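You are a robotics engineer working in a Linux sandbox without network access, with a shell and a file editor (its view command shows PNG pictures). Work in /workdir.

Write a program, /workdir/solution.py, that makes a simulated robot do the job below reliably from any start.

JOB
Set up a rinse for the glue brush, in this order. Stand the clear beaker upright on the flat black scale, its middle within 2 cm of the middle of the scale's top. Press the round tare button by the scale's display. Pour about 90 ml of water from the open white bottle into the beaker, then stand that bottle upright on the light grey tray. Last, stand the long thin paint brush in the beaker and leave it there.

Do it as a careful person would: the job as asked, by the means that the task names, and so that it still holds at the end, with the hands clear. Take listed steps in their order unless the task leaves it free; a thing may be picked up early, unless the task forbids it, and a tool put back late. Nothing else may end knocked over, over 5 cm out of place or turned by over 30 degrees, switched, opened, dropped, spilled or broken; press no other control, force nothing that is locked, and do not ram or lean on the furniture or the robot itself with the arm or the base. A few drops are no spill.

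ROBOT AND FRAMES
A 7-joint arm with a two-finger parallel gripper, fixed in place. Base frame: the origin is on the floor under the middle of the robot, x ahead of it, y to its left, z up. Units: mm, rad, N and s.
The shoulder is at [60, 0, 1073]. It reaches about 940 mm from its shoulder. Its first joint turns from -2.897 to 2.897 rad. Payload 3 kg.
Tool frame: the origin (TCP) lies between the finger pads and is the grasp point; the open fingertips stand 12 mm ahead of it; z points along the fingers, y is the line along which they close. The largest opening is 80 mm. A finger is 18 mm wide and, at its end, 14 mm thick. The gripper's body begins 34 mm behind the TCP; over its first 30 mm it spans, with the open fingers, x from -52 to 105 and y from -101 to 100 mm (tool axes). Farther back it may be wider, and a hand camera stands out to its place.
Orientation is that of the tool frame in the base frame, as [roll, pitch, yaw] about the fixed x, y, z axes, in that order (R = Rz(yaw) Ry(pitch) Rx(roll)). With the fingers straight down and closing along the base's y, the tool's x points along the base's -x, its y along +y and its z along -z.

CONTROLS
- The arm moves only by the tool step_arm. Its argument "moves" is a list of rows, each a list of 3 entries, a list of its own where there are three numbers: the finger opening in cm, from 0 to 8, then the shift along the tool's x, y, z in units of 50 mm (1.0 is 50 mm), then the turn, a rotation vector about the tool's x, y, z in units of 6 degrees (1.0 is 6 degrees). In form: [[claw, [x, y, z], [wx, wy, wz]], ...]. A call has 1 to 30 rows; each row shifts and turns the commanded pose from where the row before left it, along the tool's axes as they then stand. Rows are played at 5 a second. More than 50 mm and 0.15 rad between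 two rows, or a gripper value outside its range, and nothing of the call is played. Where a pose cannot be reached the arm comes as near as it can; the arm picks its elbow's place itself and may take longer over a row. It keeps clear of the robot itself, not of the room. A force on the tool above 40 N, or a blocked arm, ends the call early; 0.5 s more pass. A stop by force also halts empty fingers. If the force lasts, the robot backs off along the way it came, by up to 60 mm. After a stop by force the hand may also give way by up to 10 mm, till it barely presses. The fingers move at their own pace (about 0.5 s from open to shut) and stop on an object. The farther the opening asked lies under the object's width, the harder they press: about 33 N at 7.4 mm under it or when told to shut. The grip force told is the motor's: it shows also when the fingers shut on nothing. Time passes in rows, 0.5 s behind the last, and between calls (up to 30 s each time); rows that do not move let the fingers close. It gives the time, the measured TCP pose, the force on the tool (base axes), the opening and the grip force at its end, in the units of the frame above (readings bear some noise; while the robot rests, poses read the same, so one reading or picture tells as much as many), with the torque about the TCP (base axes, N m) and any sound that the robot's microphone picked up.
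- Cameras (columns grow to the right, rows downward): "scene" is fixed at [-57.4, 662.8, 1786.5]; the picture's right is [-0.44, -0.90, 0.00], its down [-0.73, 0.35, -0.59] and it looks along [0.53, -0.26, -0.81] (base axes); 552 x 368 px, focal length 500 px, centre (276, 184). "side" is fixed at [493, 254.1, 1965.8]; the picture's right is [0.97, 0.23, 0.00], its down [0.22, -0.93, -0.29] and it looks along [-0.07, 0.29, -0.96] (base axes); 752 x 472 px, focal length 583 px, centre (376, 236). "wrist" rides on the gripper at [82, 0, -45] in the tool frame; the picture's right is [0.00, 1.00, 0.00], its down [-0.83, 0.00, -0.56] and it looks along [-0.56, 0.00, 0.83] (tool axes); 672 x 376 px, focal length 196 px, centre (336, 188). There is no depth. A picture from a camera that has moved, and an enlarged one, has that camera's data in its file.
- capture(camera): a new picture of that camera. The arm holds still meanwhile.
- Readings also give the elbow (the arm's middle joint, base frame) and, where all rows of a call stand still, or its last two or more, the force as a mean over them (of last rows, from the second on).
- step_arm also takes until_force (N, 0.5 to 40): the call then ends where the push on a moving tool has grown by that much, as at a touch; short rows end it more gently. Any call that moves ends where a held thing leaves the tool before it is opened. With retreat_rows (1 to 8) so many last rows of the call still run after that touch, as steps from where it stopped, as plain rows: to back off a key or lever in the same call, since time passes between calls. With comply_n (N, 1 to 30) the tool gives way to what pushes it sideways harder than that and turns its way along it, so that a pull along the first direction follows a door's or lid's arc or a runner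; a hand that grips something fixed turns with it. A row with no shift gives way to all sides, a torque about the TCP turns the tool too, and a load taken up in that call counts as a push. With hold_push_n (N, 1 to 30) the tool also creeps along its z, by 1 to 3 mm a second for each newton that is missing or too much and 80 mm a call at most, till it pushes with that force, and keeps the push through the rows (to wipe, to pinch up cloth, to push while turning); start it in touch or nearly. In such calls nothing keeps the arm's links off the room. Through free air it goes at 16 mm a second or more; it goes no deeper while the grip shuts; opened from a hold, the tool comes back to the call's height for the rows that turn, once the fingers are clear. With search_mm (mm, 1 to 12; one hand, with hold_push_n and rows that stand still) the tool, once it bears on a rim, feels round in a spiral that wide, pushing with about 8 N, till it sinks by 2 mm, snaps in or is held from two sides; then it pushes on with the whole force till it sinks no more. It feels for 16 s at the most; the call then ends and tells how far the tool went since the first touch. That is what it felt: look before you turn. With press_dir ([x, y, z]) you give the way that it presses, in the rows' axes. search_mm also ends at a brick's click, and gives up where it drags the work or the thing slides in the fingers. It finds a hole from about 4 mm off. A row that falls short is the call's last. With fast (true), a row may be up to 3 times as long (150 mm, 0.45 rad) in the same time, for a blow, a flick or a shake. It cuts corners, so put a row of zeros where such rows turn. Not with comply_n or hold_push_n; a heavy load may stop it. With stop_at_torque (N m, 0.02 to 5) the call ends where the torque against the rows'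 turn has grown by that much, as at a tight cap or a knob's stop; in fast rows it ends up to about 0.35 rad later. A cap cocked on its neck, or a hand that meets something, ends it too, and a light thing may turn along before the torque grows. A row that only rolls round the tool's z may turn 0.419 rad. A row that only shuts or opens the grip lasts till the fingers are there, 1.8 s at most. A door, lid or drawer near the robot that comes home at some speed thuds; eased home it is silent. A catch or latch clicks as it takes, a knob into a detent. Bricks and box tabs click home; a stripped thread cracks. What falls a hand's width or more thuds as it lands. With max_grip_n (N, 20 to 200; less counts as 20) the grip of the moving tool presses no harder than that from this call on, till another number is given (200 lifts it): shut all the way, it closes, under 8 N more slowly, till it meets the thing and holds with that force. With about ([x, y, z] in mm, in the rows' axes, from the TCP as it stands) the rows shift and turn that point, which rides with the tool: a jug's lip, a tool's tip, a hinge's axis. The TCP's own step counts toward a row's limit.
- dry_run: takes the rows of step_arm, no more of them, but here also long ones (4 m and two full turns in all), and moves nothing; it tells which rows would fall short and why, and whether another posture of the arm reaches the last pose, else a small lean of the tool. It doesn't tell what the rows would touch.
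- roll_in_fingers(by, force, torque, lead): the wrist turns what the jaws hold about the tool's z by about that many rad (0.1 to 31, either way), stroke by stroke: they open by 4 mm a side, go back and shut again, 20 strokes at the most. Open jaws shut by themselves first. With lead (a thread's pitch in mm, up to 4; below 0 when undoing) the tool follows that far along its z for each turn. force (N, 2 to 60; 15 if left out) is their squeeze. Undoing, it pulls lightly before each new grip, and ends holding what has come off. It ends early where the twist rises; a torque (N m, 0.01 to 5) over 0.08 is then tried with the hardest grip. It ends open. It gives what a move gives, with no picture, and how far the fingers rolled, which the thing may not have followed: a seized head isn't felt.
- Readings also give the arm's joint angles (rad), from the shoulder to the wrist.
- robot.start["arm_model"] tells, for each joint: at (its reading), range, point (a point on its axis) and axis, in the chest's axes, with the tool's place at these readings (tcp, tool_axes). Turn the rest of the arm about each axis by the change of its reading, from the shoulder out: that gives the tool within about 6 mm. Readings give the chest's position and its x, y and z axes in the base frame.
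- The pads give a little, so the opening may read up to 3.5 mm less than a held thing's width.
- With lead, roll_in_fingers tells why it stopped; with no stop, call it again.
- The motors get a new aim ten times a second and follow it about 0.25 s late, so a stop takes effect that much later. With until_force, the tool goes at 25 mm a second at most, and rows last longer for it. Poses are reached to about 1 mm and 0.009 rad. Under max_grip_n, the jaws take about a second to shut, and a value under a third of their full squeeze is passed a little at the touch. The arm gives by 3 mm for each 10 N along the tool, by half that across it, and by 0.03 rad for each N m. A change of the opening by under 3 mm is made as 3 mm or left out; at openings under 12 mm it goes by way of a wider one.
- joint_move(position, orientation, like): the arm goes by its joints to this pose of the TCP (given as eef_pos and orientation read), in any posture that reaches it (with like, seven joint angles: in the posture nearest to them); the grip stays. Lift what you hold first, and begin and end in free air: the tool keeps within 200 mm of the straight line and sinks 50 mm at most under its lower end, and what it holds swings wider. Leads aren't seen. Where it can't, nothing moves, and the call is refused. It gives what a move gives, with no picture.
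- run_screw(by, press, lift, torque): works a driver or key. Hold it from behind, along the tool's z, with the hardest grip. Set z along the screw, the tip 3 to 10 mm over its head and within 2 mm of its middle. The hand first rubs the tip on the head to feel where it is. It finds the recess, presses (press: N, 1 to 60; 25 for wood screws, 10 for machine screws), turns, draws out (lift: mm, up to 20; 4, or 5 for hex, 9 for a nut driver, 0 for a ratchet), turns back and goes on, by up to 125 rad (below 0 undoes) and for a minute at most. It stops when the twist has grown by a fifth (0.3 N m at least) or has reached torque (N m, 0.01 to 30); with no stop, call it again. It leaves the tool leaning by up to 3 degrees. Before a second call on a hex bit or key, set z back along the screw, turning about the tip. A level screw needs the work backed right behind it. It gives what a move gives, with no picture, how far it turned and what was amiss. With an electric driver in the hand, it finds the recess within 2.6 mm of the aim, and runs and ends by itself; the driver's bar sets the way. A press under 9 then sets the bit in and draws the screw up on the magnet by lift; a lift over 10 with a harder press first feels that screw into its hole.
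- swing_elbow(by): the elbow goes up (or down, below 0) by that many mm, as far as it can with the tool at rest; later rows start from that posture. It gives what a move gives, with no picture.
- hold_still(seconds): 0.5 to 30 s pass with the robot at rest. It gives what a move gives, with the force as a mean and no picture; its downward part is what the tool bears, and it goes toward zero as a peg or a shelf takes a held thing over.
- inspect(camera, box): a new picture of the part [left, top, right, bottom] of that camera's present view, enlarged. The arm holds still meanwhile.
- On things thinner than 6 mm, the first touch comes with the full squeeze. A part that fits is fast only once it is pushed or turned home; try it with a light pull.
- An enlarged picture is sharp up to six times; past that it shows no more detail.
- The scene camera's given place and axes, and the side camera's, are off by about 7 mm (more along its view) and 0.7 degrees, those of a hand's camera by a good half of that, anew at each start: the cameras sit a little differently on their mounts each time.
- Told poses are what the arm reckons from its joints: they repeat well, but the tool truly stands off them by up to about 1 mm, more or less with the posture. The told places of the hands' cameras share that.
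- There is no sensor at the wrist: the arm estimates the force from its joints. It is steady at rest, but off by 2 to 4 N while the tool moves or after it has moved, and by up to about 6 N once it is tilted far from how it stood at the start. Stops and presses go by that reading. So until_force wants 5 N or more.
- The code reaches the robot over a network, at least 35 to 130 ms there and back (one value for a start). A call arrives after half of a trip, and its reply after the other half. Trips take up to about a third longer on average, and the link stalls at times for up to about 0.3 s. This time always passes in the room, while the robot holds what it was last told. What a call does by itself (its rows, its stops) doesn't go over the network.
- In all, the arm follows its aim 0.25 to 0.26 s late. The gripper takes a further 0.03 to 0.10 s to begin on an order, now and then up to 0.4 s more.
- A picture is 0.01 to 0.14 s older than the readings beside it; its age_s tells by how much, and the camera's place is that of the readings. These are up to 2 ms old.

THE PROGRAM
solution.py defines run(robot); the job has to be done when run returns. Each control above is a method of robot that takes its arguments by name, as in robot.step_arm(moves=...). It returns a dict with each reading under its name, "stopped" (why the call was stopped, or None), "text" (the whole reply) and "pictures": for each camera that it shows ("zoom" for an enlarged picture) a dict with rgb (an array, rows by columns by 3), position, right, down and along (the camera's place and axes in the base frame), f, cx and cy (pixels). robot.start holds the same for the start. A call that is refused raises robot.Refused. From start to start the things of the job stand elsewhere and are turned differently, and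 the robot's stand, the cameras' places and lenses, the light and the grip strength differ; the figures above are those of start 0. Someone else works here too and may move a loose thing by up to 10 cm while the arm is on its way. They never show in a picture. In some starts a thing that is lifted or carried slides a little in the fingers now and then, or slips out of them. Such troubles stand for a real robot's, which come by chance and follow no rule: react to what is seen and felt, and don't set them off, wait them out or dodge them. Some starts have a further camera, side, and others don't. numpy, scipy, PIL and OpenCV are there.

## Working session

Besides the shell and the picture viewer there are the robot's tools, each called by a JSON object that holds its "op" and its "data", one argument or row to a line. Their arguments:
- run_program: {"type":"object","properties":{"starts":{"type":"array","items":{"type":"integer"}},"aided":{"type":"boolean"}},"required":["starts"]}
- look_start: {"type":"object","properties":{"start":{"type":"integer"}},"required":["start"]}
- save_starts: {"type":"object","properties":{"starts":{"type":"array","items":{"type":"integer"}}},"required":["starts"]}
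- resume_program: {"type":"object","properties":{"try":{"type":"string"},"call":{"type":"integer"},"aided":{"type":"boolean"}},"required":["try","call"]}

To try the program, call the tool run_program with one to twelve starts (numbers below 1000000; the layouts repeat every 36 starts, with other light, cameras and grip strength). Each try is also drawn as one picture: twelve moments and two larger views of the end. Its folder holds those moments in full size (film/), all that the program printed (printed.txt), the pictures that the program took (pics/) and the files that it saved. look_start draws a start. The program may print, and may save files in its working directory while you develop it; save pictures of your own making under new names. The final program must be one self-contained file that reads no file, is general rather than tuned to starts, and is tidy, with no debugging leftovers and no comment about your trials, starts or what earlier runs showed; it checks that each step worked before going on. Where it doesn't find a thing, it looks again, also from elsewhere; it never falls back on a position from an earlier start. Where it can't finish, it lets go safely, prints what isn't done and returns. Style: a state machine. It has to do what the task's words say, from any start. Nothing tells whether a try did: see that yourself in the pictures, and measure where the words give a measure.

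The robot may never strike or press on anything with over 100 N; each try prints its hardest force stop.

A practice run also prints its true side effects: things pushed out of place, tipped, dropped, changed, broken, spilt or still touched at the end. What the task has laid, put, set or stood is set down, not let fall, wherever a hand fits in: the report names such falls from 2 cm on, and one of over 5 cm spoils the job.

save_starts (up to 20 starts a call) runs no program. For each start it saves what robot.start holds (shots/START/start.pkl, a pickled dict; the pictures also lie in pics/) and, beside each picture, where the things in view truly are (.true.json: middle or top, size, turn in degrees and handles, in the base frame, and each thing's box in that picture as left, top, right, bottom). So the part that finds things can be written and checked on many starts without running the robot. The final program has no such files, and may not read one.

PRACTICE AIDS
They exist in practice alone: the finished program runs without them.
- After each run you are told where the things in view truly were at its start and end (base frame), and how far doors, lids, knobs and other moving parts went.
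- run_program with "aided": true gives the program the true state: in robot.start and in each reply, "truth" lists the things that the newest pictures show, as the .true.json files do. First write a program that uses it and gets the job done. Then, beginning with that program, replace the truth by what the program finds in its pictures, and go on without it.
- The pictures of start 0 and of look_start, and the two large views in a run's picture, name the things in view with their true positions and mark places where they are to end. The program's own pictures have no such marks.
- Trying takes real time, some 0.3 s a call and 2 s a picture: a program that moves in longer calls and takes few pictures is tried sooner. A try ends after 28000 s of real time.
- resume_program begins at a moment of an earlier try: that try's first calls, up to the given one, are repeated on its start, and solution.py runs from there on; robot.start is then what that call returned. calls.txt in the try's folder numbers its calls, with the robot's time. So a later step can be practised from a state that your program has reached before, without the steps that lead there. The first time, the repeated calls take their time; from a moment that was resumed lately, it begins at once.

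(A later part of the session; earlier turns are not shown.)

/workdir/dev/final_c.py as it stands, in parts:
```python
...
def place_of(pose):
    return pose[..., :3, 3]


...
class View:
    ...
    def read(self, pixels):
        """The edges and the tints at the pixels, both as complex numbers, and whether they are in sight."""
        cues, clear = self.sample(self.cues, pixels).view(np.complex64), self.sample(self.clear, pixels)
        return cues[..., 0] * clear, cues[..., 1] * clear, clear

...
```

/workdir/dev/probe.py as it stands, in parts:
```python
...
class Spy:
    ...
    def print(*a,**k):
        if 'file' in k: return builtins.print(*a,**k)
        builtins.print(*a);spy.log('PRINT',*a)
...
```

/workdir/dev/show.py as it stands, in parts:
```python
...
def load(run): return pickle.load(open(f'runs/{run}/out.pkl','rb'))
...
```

View /workdir/dev/out.png

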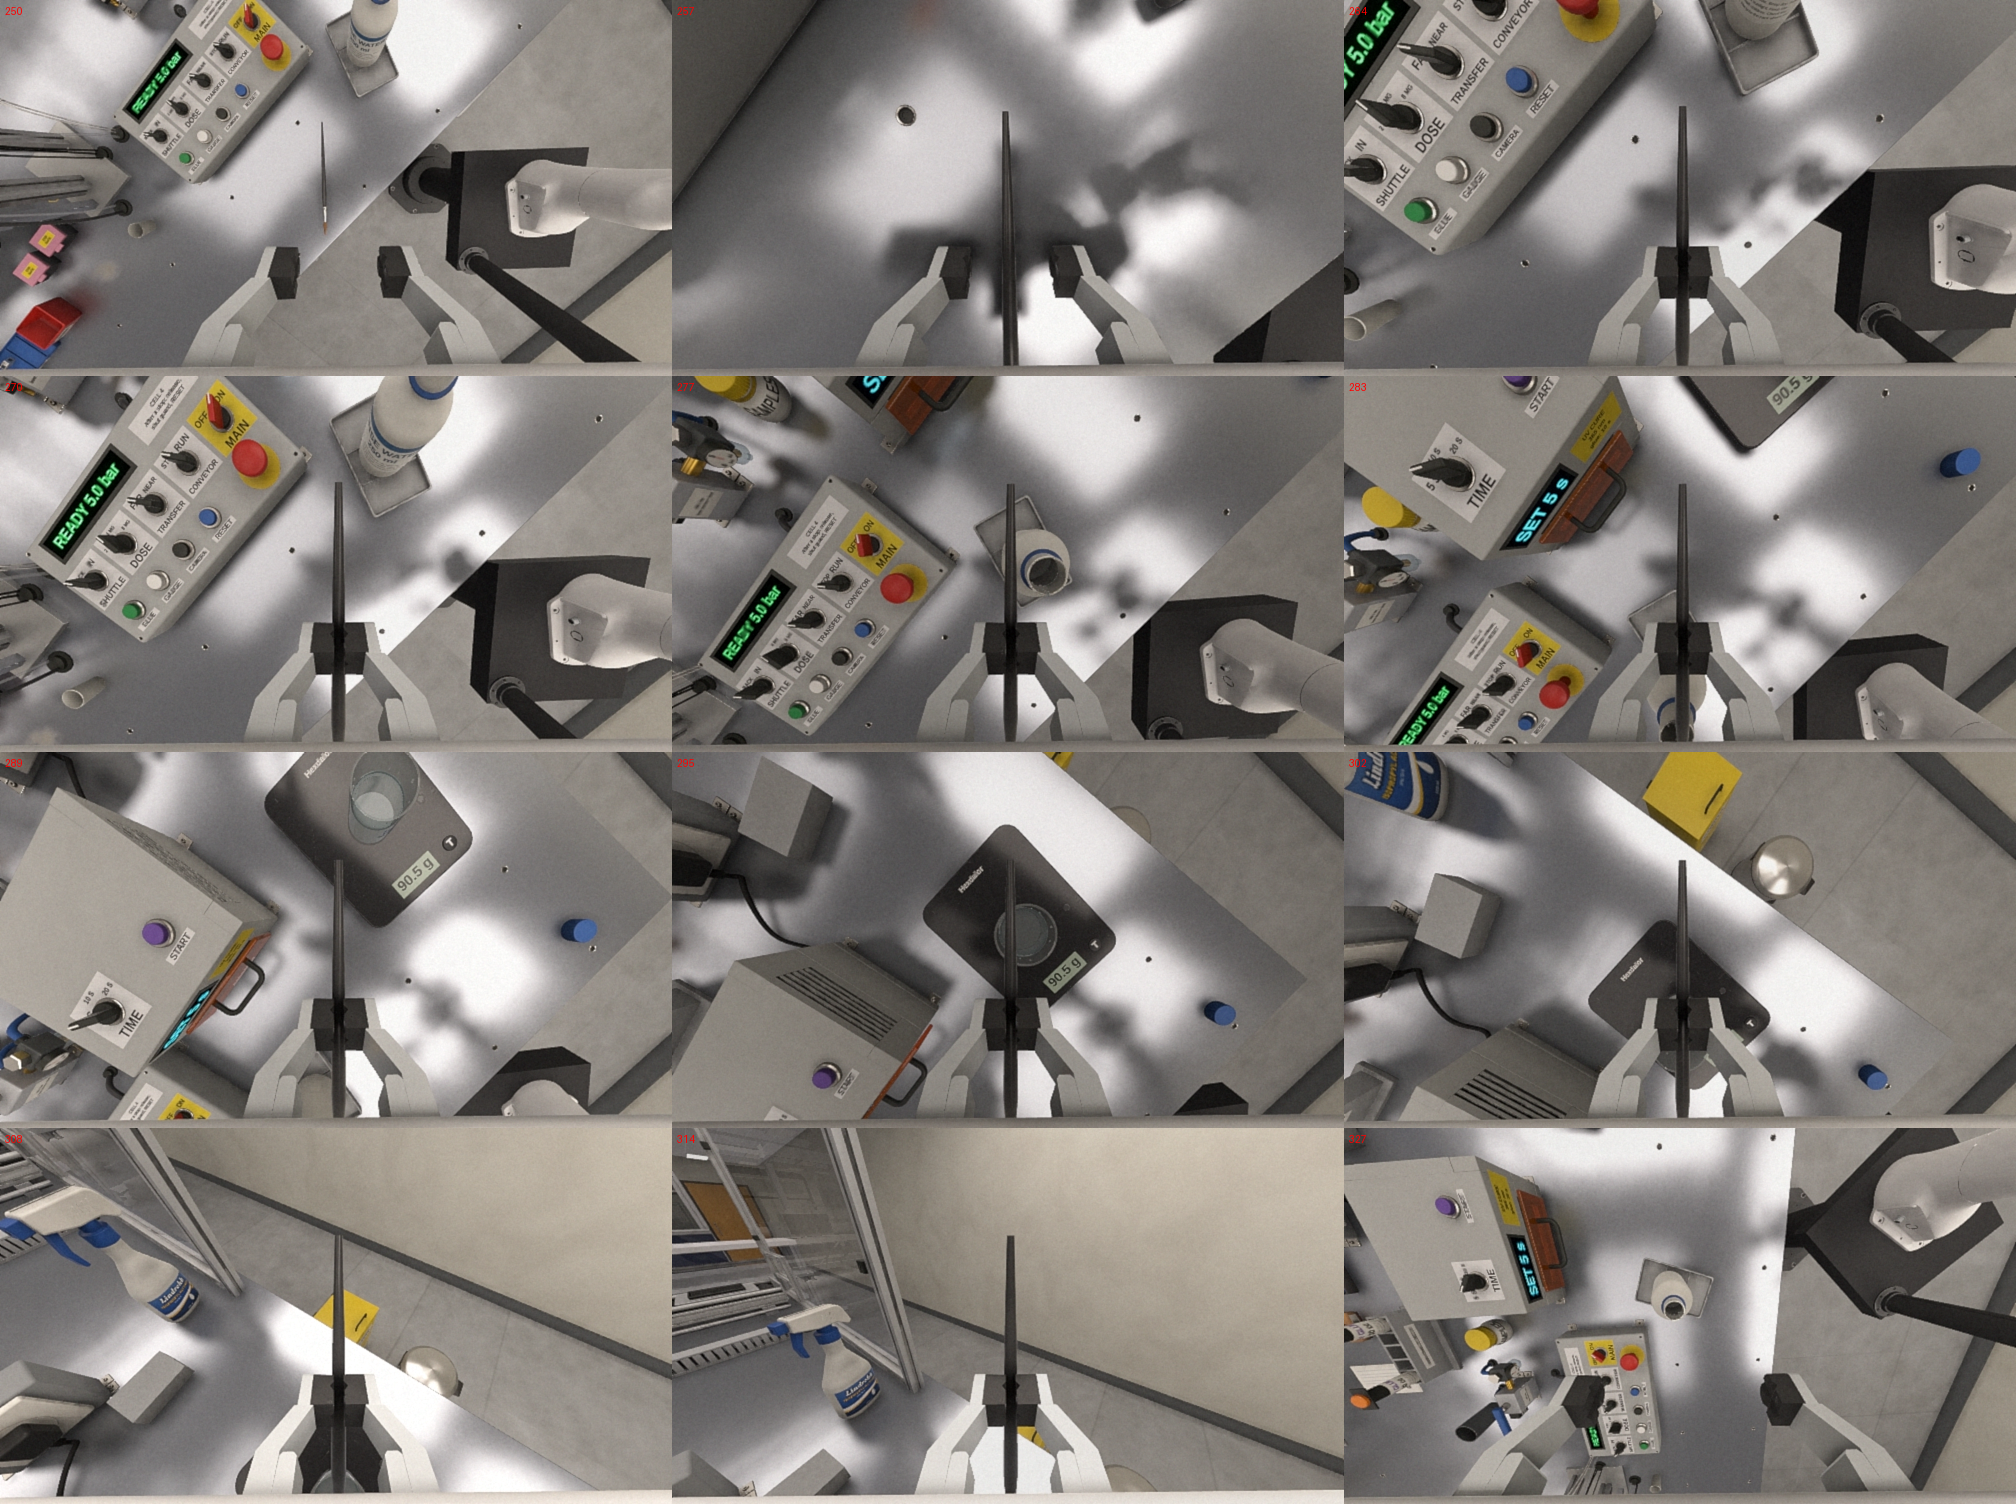

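View /workdir/dev/out2.png

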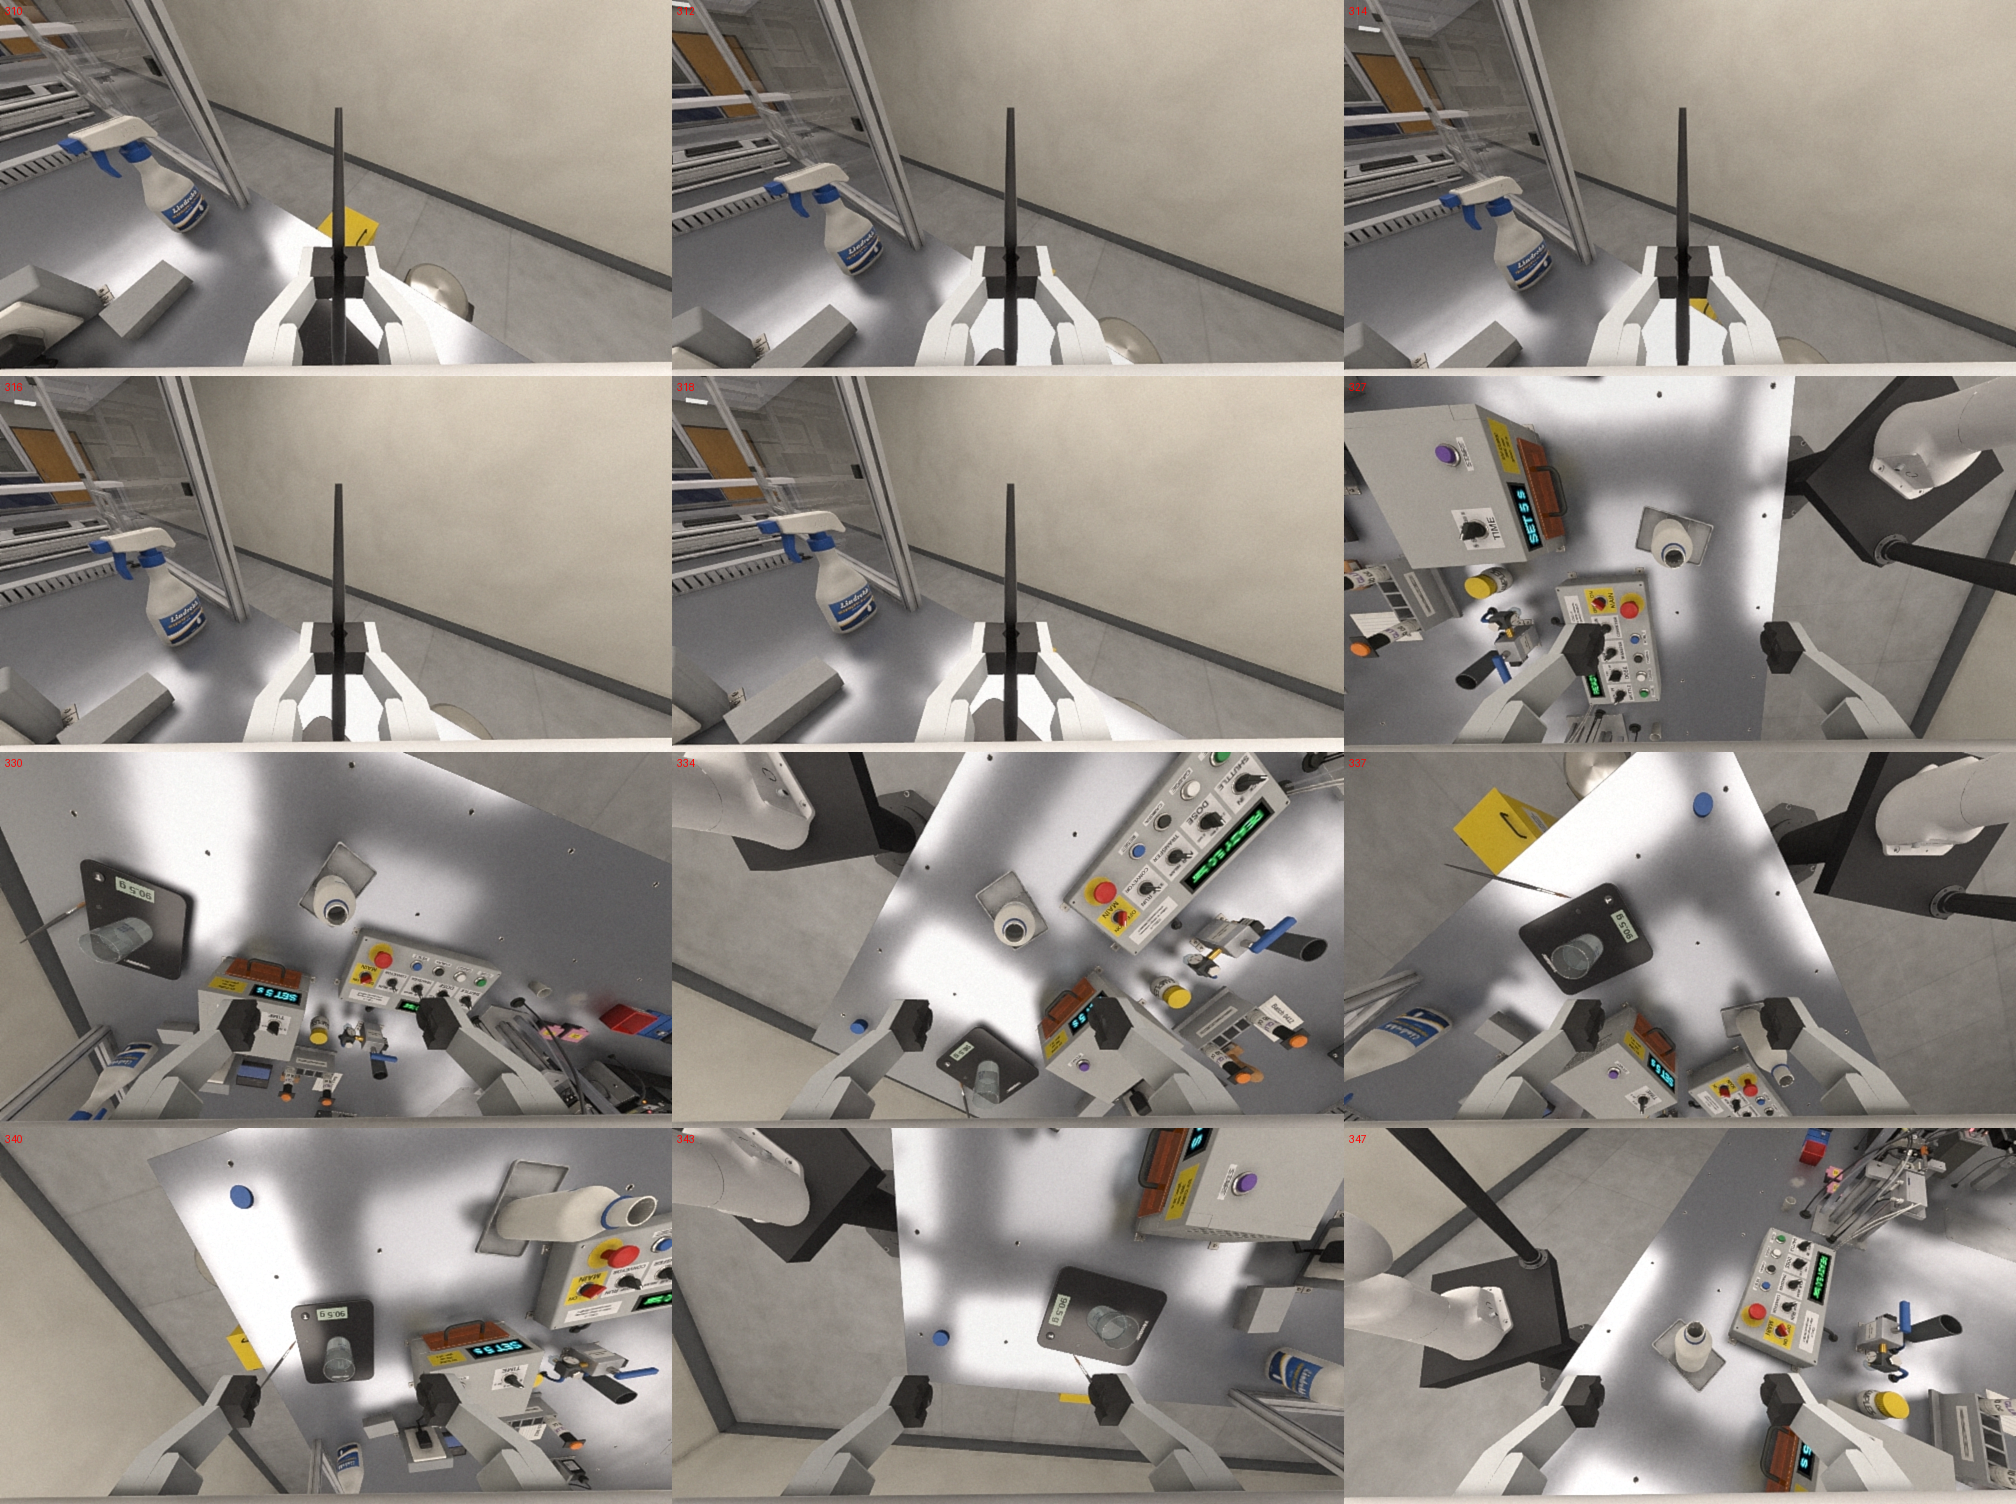

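```bash
cd /workdir; cat > solution.py <<'EOF'
import numpy as np
from scipy.spatial.transform import Rotation
def show(r):
    R=Rotation.from_euler('xyz',r['orientation']).as_matrix();p=np.array(r['eef_pos'])
    print('tool',p,'axes x',R[:,0].round(3),'y',R[:,1].round(3),'z',R[:,2].round(3),'w',r['gripper_width'],r['contact_force'])
    for t in r.get('truth') or []:
        if t['name'] in('small paint brush','beaker'): print(t, 'rel',(R.T@(np.array(t['centre'])-p)).round(1))
def run(robot):
    show(robot.start)
    for c in('wrist','scene'):
        r=robot.capture(camera=c);show(r)
    robot.inspect(camera='scene',box=[140,40,320,160])
EOF
```

```text
(no output)
```

{"op": "resume_program", "data": {
  "try": "038_start407205",
  "call": 289,
  "aided": true
}}

```text
start 407205: the program crashed; ended at 316 s after 1 calls; force stops 0; side effects: brush is still touched; picture: runs/039_start407205/film.png
truly, at the start (base frame, mm): beaker middle [483.0, 402.0, 938.0], turned -112.0 degrees; bench scale middle [722.0, 402.0, 909.0], turned -53.0 degrees; bench scale tare button middle [686.0, 307.0, 919.0], slid to -0.0 (shut 0.0, open 2.0); rinse water bottle middle [489.0, 207.0, 974.0], turned -146.0 degrees; parts tray middle [341.0, 522.0, 905.0], turned -155.0 degrees; small paint brush middle [110.0, 601.0, 905.0], turned 180.0 degrees; lid middle [552.0, 127.0, 908.0], turned -45.0 degrees
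truly, at the end (base frame, mm): beaker middle [722.0, 403.0, 956.0], turned -72.0 degrees; bench scale middle [722.0, 402.0, 909.0], turned -53.0 degrees; bench scale tare button middle [686.0, 307.0, 919.0], slid to -0.0 (shut 0.0, open 2.0); rinse water bottle middle [344.0, 521.0, 980.0], turned -130.0 degrees; parts tray middle [341.0, 522.0, 905.0], turned -155.0 degrees; small paint brush middle [768.0, 395.0, 1070.0], turned 168.0 degrees; purple start button middle [622.0, 608.0, 1015.0], slid to -0.0 (shut 0.0, open 3.0); curing drawer middle [584.0, 633.0, 927.0], slid to 0.0 (shut 0.0, open 115.0); cure time dial middle [559.0, 672.0, 1019.0], turned to 0.0 degrees (shut 0.0, open 110.0); cleanroom sponge middle [905.0, 665.0, 914.0]; spray bottle trigger middle [1033.0, 678.0, 1080.0], turned to -0.0 degrees (shut 0.0, open 20.0); lid middle [552.0, 127.0, 908.0], turned -45.0 degrees; curing box cord middle [785.0, 734.0, 909.0]; curing box plug middle [854.0, 769.0, 955.0], turned -45.0 degrees; spray bottle middle [1061.0, 665.0, 1012.0], turned -25.0 degrees
truly, parts that move: bench scale tare button slides from 0 (shut) to 2 (open) mm: -0 at the start, -0 to 1.4 on the way, -0 at the end; purple start button slides from 0 (shut) to 3 (open) mm: -0 at the start, -0 to -0 on the way, -0 at the end; cure time dial turns from 0 (shut) to 110 (open) degrees: 0 at the start, 0 to 0 on the way, 0 at the end; red emergency stop button slides from 0 (shut) to 6 (open) mm: 0 at the start, 0 to 0 on the way, 0 at the end; main switch turns from 0 (shut) to 90 (open) degrees: 90 at the start, 90 to 90 on the way, 90 at the end; curing drawer slides from 0 (shut) to 115 (open) mm: 0 at the start, 0 to 0 on the way, 0 at the end; conveyor switch turns from 0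 (shut) to 70 (open) degrees: 0 at the start, 0 to 0 on the way, 0 at the end; blue reset button slides from 0 (shut) to 3 (open) mm: -0 at the start, -0 to -0 on the way, -0 at the end
tool [ 761.1  396.5 1112.8] axes x [-0.119  0.018  0.993] y [-0.181 -0.983 -0.004] z [ 0.976 -0.18   0.12 ] w 5.1 [6.4, -4.3, 0.4]
{'name': 'beaker', 'centre': [722.0, 403.0, 956.0], 'size': [60.0, 58.0, 75.0], 'yaw': -72.0, 'tilt': 0, 'foot_top_z': [918.0, 993.0]} rel [-150.9    1.3  -58.2]
{'name': 'small paint brush', 'centre': [768.0, 395.0, 1070.0], 'size': [225.0, 9.0, 10.0], 'yaw': 168.0, 'tilt': 85, 'foot_top_z': [957.0, 1182.0]} rel [-43.3   0.4   1.9]
Traceback (most recent call last):
  File "solution.py", line 11, in run
    r=robot.capture(camera=c);show(r)
                              ~~~~^^^
  File "solution.py", line 4, in show
    R=Rotation.from_euler('xyz',r['orientation']).as_matrix();p=np.array(r['eef_pos'])
                                ~^^^^^^^^^^^^^^^
KeyError: 'orientation'
```

```bash
cd /workdir; sed -n 218,236p runs/038_start407205/calls.txt | tr '\n' ';'; python - <<'EOF'
from PIL import Image, ImageDraw
import json,numpy as np
d='runs/038_start407205/pics/'
L=[255,257,260,262,264,266]
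S=Image.new('RGB',(330*6,1128))
for i,n in enumerate(L):
    im=Image.open(d+f'{n:03d}_wrist.png').convert('RGB').crop((281,0,391,376)).resize((330,1128),Image.LANCZOS);ImageDraw.Draw(im).text((5,5),str(n),fill=(255,0,0));S.paste(im,(i*330,0))
    j=json.load(open(d+f'{n:03d}_wrist.json'));print(n,j)
S.save('dev/out.png')
EOF
```

```text
218 251.4 s capture;219 253.7 s joint_move;220 254.7 s step_arm;221 254.8 s capture;222 263.4 s joint_move;223 264.5 s step_arm;224 264.6 s capture;225 266.6 s step_arm;226 266.7 s capture;227 270.1 s step_arm;228 270.2 s capture;229 273.0 s step_arm;230 273.0 s capture;231 274.6 s step_arm;232 275.9 s step_arm;233 276.0 s capture;234 277.4 s step_arm;235 277.4 s capture;236 278.8 s step_arm;255 {'position': [183.7, 599.5, 1043.1], 'right': [-0.025, -0.9997, 0.0035], 'down': [-0.9869, 0.0252, 0.1593], 'along': [-0.1594, 0.0006, -0.9872], 'f': 196.0, 'cx': 336.0, 'cy': 188.0, 'age_s': 0.023}
257 {'position': [205.0, 599.1, 999.3], 'right': [-0.0249, -0.9997, 0.0035], 'down': [-0.9869, 0.0252, 0.1593], 'along': [-0.1593, 0.0006, -0.9872], 'f': 196.0, 'cx': 336.0, 'cy': 188.0, 'age_s': 0.04}
260 {'position': [204.8, 599.1, 1040.9], 'right': [-0.0249, -0.9997, 0.003], 'down': [-0.9869, 0.0251, 0.1599], 'along': [-0.1599, 0.0009, -0.9872], 'f': 196.0, 'cx': 336.0, 'cy': 188.0, 'age_s': 0.044}
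262 {'position': [205.0, 598.7, 1082.1], 'right': [-0.0251, -0.9997, 0.0035], 'down': [-0.987, 0.0254, 0.1592], 'along': [-0.1592, 0.0005, -0.9873], 'f': 196.0, 'cx': 336.0, 'cy': 188.0, 'age_s': 0.027}
264 {'position': [204.8, 599.0, 1124.0], 'right': [-0.0252, -0.9997, 0.0035], 'down': [-0.987, 0.0255, 0.1592], 'along': [-0.1592, 0.0006, -0.9873], 'f': 196.0, 'cx': 336.0, 'cy': 188.0, 'age_s': 0.021}
266 {'position': [206.0, 598.8, 1165.5], 'right': [-0.0251, -0.9997, 0.0035], 'down': [-0.9869, 0.0254, 0.1595], 'along': [-0.1595, 0.0006, -0.9872], 'f': 196.0, 'cx': 336.0, 'cy': 188.0, 'age_s': 0.044}
```

View /workdir/dev/out.png

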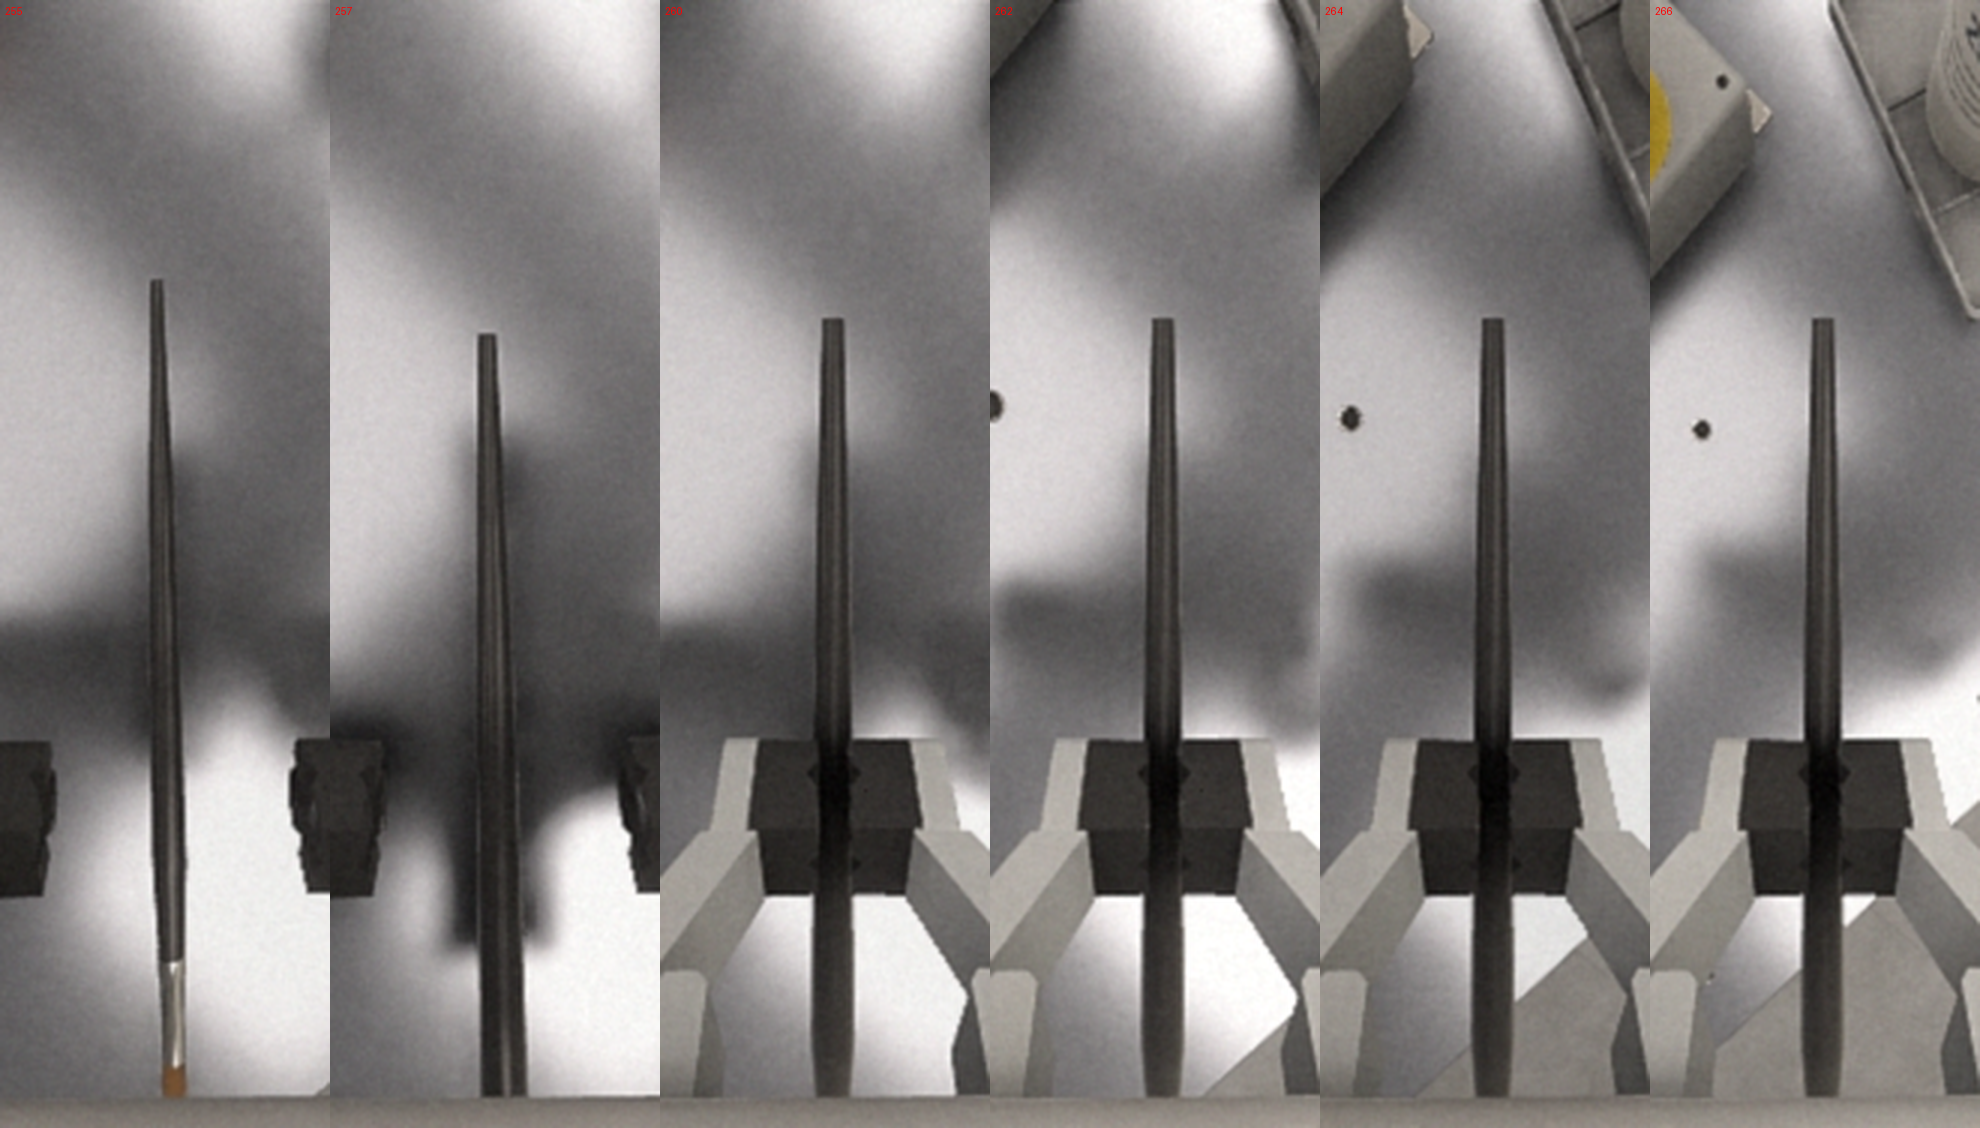

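```bash
cd /workdir; cat dev/show.py | head -40; grep -l "brush_grasps" dev/w*.py; for f in $(grep -l "brush_grasps" dev/w*.py | tail -2); do echo "== $f"; cat $f; done; ls runs | tr '\n' ' '; du -sh runs; df -h /workdir | tail -1
```

```text
"""show.py run n1 n2 ...: wrist pictures with the believed outlines drawn"""
import sys,pickle,glob,time
exec(''.join(open(f).read() for f in sorted(glob.glob('src/[a-g]*.py'))))
np.set_printoptions(precision=1,suppress=True,linewidth=200)
NM={'beaker':'beaker','scale':'bench scale','bottle':'rinse water bottle','tray':'parts tray','brush':'small paint brush'}
def load(run): return pickle.load(open(f'runs/{run}/out.pkl','rb'))
def view(p,corr=True):
    pic=dict(p['pic'],rgb=cv2.imdecode(p['pic']['rgb'],1))
    v=View.of(pic,hand_screens(p['tool'],p['width']) if p['kind']=='wrist' else ())
    return v.corrected(p['corr']) if corr and p['cam']=='wrist' else v
def draw(v,things,k=1.5):
    im=cv2.resize(v.rgb,None,fx=k,fy=k,interpolation=cv2.INTER_CUBIC)
    for name,pose,col in things:
        o=SHAPES[name].outline(place_of(np.linalg.inv(pose)@v.pose))
        for q in v.pixels(apply(pose,o[:,:3])): cv2.circle(im,(int(q.real*k),int(q.imag*k)),1,col,-1)
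    return im
def sheet(ims,cols=2,fn='dev/out.png'):
    h,w=ims[0].shape[:2];ims=[cv2.resize(i,(w,h)) for i in ims]
    while len(ims)%cols: ims.append(ims[0]*0)
    Image=__import__('PIL.Image').Image
    Image.fromarray(np.vstack([np.hstack(ims[i:i+cols]) for i in range(0,len(ims),cols)])).save(fn)
if __name__=='__main__': pass
003_start0 004_start0 005_start0 006_start0 007_start0 007_start100 007_start103 007_start13 007_start25 007_start8 008_start5 009_start5 010_start0 010_start13 010_start17 010_start18 010_start25 010_start28 010_start33 010_start9 011_start4 012_start4 013_start4 014_start1 014_start2 014_start3 014_start6 015_start1 015_start10 015_start11 015_start2 015_start4 015_start7 016_start1 016_start21 016_start32 016_start4 017_start32 018_start0 018_start13 018_start14 018_start27 018_start28 018_start30 018_start32 018_start9 019_start1 019_start13 019_start4 019_start9 020_start1 020_start13 020_start28 020_start4 021_start11 021_start13 021_start22 021_start25 022_start12 022_start15 022_start16 022_start19 022_start20 022_start23 022_start24 022_start26 023_start24 024_start24 024_start38 024_start39 024_start41 024_start42 024_start43 024_start44 024_start46 025_start53 025_start54 025_start63 025_start65 025_start67 025_start68 025_start69 025_start70 025_start71 026_start157848 026_start199299 026_start219655 026_start352902 026_start353869 026_start386364 026_start483621 026_start49291 026_start543484 026_start552472 026_start69656 026_start822064 029_start15 029_start24 029_start25 029_start552472 030_start10 030_start25 030_start552472 031_start10 031_start25 031_start552472 032_start204395 032_start256361 032_start338231 032_start376306 032_start440423 032_start510769 032_start585108 032_start722047 032_start828414 032_start875090 032_start90749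 032_start984106 033_start16285 033_start234164 033_start475965 033_start513063 033_start585294 033_start664431 033_start670341 033_start679994 033_start682402 033_start756233 033_start838556 033_start922190 034_start513063 035_start26 035_start513063 035_start69 036_start513063 037_start513063 038_start132831 038_start291227 038_start407205 038_start569832 038_start587054 038_start589025 038_start646811 038_start751756 038_start753709 038_start758660 038_start767752 038_start85879 039_start407205 9.1G	runs
/dev/vda        252G   12G   71G  14% /
```

```bash
cd /workdir; grep -l "plan_pick\|lean_in" dev/w*.py dev/t*.py | tr '\n' ' '; echo; cat dev/w21.py; cat > dev/x1.py <<'EOF'
exec(open('dev/show.py').read().split("if __name__")[0])
import os
for d in sorted(glob.glob('runs/0[23]*_start*')):
    if not os.path.exists(d+'/out.pkl') or int(d[5:8])<21: continue
    P=pickle.load(open(d+'/out.pkl','rb'))
    H=[p for p in P if p['held']=='brush' and p['kind']=='wrist']
    if not H: continue
    g=H[0]['grip'];b=g[:3,0];tcp=place_of(inv(g))
    print(d[5:],int(d.split('start')[1])%36,'back %.0f'%-tcp[0],'cam over bristles' if b[0]>0 else 'HANDLE SIDE','slant %.0f'%np.degrees(np.arcsin(b[2])),len(H),'truth' if 'brush' in H[0]['T'] else '')
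EOF
python dev/x1.py
```

```text
dev/w22.py dev/t11.py dev/t14.py dev/t15.py dev/t17.py dev/t18.py dev/t4.py 
exec(open('dev/show.py').read().split("if __name__")[0])
cases=pickle.load(open(f'/tmp/cases{sys.argv[1]}.pkl','rb'));bad=[];N=Counter()
for c in cases:
    arm=Arm.__new__(Arm);arm.__dict__.update(c['arm']);T=Things();T.places.update(c['places']);pl=Planner(arm,T.places);name=c['name'];N[name]+=1
    try: set_on(pl.from_here(c['q'],c['tool'],c['grip']),name,T.free_spots(name,c['tool']@c['grip'])).best()
    except Trouble as e:
        bad.append(c);h=c['tool']@c['grip'];print(c['run'],c['n'],name,f"sw {c['a']:.0f} tilt {np.degrees(tilt_of(h)):.0f}",place_of(c['tool']),f"r {length(place_of(c['tool'])-arm.shoulder):.0f}",e,flush=True)
print(N,len(bad));pickle.dump(bad,open(f'/tmp/bad{sys.argv[1]}.pkl','wb'))
021_start13 13 back 12 cam over bristles slant 25 20 truth
021_start22 22 back 12 cam over bristles slant 25 26 truth
021_start25 25 back 13 cam over bristles slant 5 28 truth
022_start12 12 back 15 cam over bristles slant 25 22 truth
022_start15 15 back 14 cam over bristles slant 25 24 truth
022_start16 16 back 13 cam over bristles slant 25 21 truth
022_start19 19 back 13 cam over bristles slant 25 19 truth
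022_start20 20 back 14 cam over bristles slant 25 24 truth
022_start23 23 back 15 cam over bristles slant 25 21 truth
022_start24 24 back 14 cam over bristles slant 25 28 truth
022_start26 26 back 13 cam over bristles slant 25 20 truth
024_start24 24 back 13 cam over bristles slant 25 26 truth
024_start38 2 back 14 cam over bristles slant 25 19 truth
024_start39 3 back 15 cam over bristles slant 38 28 truth
024_start41 5 back 14 cam over bristles slant 25 24 truth
024_start42 6 back 12 cam over bristles slant 25 22 truth
024_start43 7 back 36 cam over bristles slant 25 28 truth
024_start44 8 back 15 cam over bristles slant 25 54 truth
024_start46 10 back 13 cam over bristles slant 25 27 truth
025_start53 17 back 14 cam over bristles slant 5 26 truth
025_start54 18 back 14 cam over bristles slant 25 26 truth
025_start63 27 back 38 HANDLE SIDE slant -25 27 truth
025_start65 29 back 38 cam over bristles slant 25 18 truth
025_start67 31 back 14 cam over bristles slant 25 25 truth
025_start68 32 back 38 HANDLE SIDE slant -25 22 truth
025_start69 33 back 14 cam over bristles slant 25 20 truth
025_start70 34 back 14 cam over bristles slant 25 27 truth
025_start71 35 back 15 cam over bristles slant 25 23 truth
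029_start15 15 back 15 cam over bristles slant 25 24 truth
029_start24 24 back 15 HANDLE SIDE slant 20 29 truth
029_start25 25 back 14 cam over bristles slant 25 21 truth
029_start552472 16 back 14 cam over bristles slant 25 19 truth
030_start10 10 back 14 cam over bristles slant 25 27 truth
030_start25 25 back 14 cam over bristles slant 25 21 truth
030_start552472 16 back 14 cam over bristles slant 25 19 truth
031_start10 10 back 14 cam over bristles slant 25 27 truth
031_start25 25 back 14 cam over bristles slant 5 24 truth
031_start552472 16 back 14 cam over bristles slant 25 19 truth
034_start513063 27 back 38 HANDLE SIDE slant -25 21 truth
035_start26 26 back 14 cam over bristles slant 25 46 truth
035_start513063 27 back 38 HANDLE SIDE slant -25 36 truth
035_start69 33 back 14 cam over bristles slant 25 52 truth
037_start513063 27 back 38 HANDLE SIDE slant -25 13 truth
```

```bash
cd /workdir; cat dev/w22.py; echo ----; cat dev/t18.py; ls shots | wc -l; ls shots | head -50 | tr '\n' ' '
```

```text
exec(open('dev/show.py').read().split("if __name__")[0])
bad=pickle.load(open('/tmp/bad0.pkl','rb'))+pickle.load(open('/tmp/bad1.pkl','rb'))
TO=Routes.to;log=[]
def to(s,g,l):
    r=TO(s,g,l);log.append(f"{int((np.isfinite(r.effort)&(r.gap>1)).sum())}(e{int(np.isinf(r.effort).sum())})");return r
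Routes.to=to
for c in bad:
    arm=Arm.__new__(Arm);arm.__dict__.update(c['arm']);T=Things();T.places.update(c['places']);pl=Planner(arm,T.places);name=c['name'];log.clear()
    here=pl.from_here(c['q'],c['tool'],c['grip']);set_on(here,name,T.free_spots(name,c['tool']@c['grip']));l=' '.join(log)
    li=np.isfinite(lean_in(here,T.places['beaker']).cost).sum() if name=='brush' else '-'
    lev=np.degrees(tilt_of(inv(c['grip'])@turn(X,np.pi)))
    print(c['run'][4:],c['n'],f"sw {c['a']:.0f} tilt {np.degrees(tilt_of(c['tool']@c['grip'])):.0f} tooltilt-when-level {lev:.0f} tcp z {inv(c['grip'])[2,3]:.0f}",l,'lean_in',li)
----
exec(open('dev/t4.py').read().split("if __name__")[0])
p=pickle.load(open('runs/022_start24/out.pkl','rb'))[-1];P=p['places'];st=start(24);pl=Planner(Arm(st),P)
C=pickle.load(open('runs/022_start24/calls.pkl','rb'));q=np.array([c for c in C if c['joint angles']][-1]['joint angles'])
for q in (q,np.array(st['joint angles'])):
  for touches in (('top',*FLAT),('top',)):
    leg=Leg(40,'brush',touches=touches);g,d=brush_grasps(P['brush']);gap=pl.gap(g,moved_balls(g,HAND_BALLS),leg)
    r=reach_for(pl,q,g,d,leg);print(len(r),np.isfinite(r.effort).sum(),(r.gap>1).sum(),np.isfinite(r.cost).sum(),r.gap)
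    r=r.best(24);e=lean_in(r,P['beaker']);print(np.isfinite(e.effort).sum(),e.gap.max(),np.isfinite(e.cost).sum())
    print((np.isfinite(e.effort)&(e.gap>1)).sum(), (e.gap>1).sum())
39
0 1 10 11 12 13 14 15 157848 16 17 18 19 2 20 21 22 23 24 25 26 27 28 29 3 30 31 32 33 34 35 4 5 552472 6 69656 7 8 9 
```

```bash
cd /workdir; cat dev/t4.py; cat dev/t17.py
```

```text
import sys,time;sys.path.insert(0,'dev');sys.path.insert(0,'.')
exec(''.join(open('src/'+f).read() for f in ['a_head.py','b_things.py','c_plan.py','e1_view.py','e2_match.py','f_ways.py']))
from tt import truth,start
import pickle,os
np.set_printoptions(precision=1,suppress=True,linewidth=200)
NM={'beaker':'beaker','scale':'bench scale','bottle':'rinse water bottle','tray':'parts tray','brush':'small paint brush'}
BENCH=pickle.load(open('dev/bench.pkl','rb'))
def places(s):
    s%=36;T=truth(s);P={k:shift([*T[n]['centre'][:2],900])@turn(Z,deg(T[n]['yaw'])) for k,n in NM.items()}
    P['bench']=np.array(BENCH[s]);return P
if __name__=='__main__':
  for s in map(int,sys.argv[1:]) if len(sys.argv)>1 else range(36):
    st=start(s);P=places(s);pl=Planner(Arm(st),P);q=np.array(st['joint angles']);out=[]
    spot=raised(P['scale'],18);tray=raised(P['tray'],7)
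    def bot(r):
        r=pour_from(r,P['scale'],P['beaker'])
        return set_on(r[np.argsort(r.cost)[:8]],'bottle',tray)
    for name,gs,on,dest in [('beaker',beaker_grasps,lambda r:set_on(r,'beaker',spot),spot),('bottle',bottle_grasps,bot,tray),('brush',brush_grasps,lambda r:lean_in(r,P['beaker']),None)]:
        t=time.time()
        try:
            r=plan_pick(pl,q,name,gs,on);W=r.places[0]
            x=f" z2 {W[8,2,3]-900:.0f} disp {np.degrees(np.arccos(np.sin(yaw_of(W[6])-yaw_of(P['scale'])))):.0f}" if name=='bottle' else ''
            out.append(f"{name[:3]} c{r.cost[0]:.1f} g{r.gap[0]:.0f} z{W[4,2,3]-900:.0f}{x} {time.time()-t:.0f}s");q=r.first[0]
        except Trouble as e: out.append(f'{name} FAIL {e}')
        if dest is not None: P[name]=dest
    print(s,' | '.join(out),flush=True)
exec(open('dev/t4.py').read().split("if __name__")[0])
p=pickle.load(open('runs/022_start24/out.pkl','rb'))[-1];P=p['places'];st=start(24);pl=Planner(Arm(st),P);q=np.array(st['joint angles'])
print({k:(place_of(v),round(np.degrees(yaw_of(v)))) for k,v in P.items()})
leg=Leg(40,'brush',touches=('top',*FLAT));g,d=brush_grasps(P['brush']);gap=pl.gap(g,moved_balls(g,HAND_BALLS),leg)
print(gap.reshape(5,12))
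r=reach_for(pl,q,g,d,leg);print(len(r),np.isfinite(r.effort).sum(),(r.gap>1).sum(),np.isfinite(r.cost).sum())
r=r.best(24);e=lean_in(r,P['beaker']);print(np.isfinite(e.effort).sum(),e.gap.max())
l=take_off(r,np.full(len(r),970.),carrying('brush'));print(l.gap,l.effort)
```

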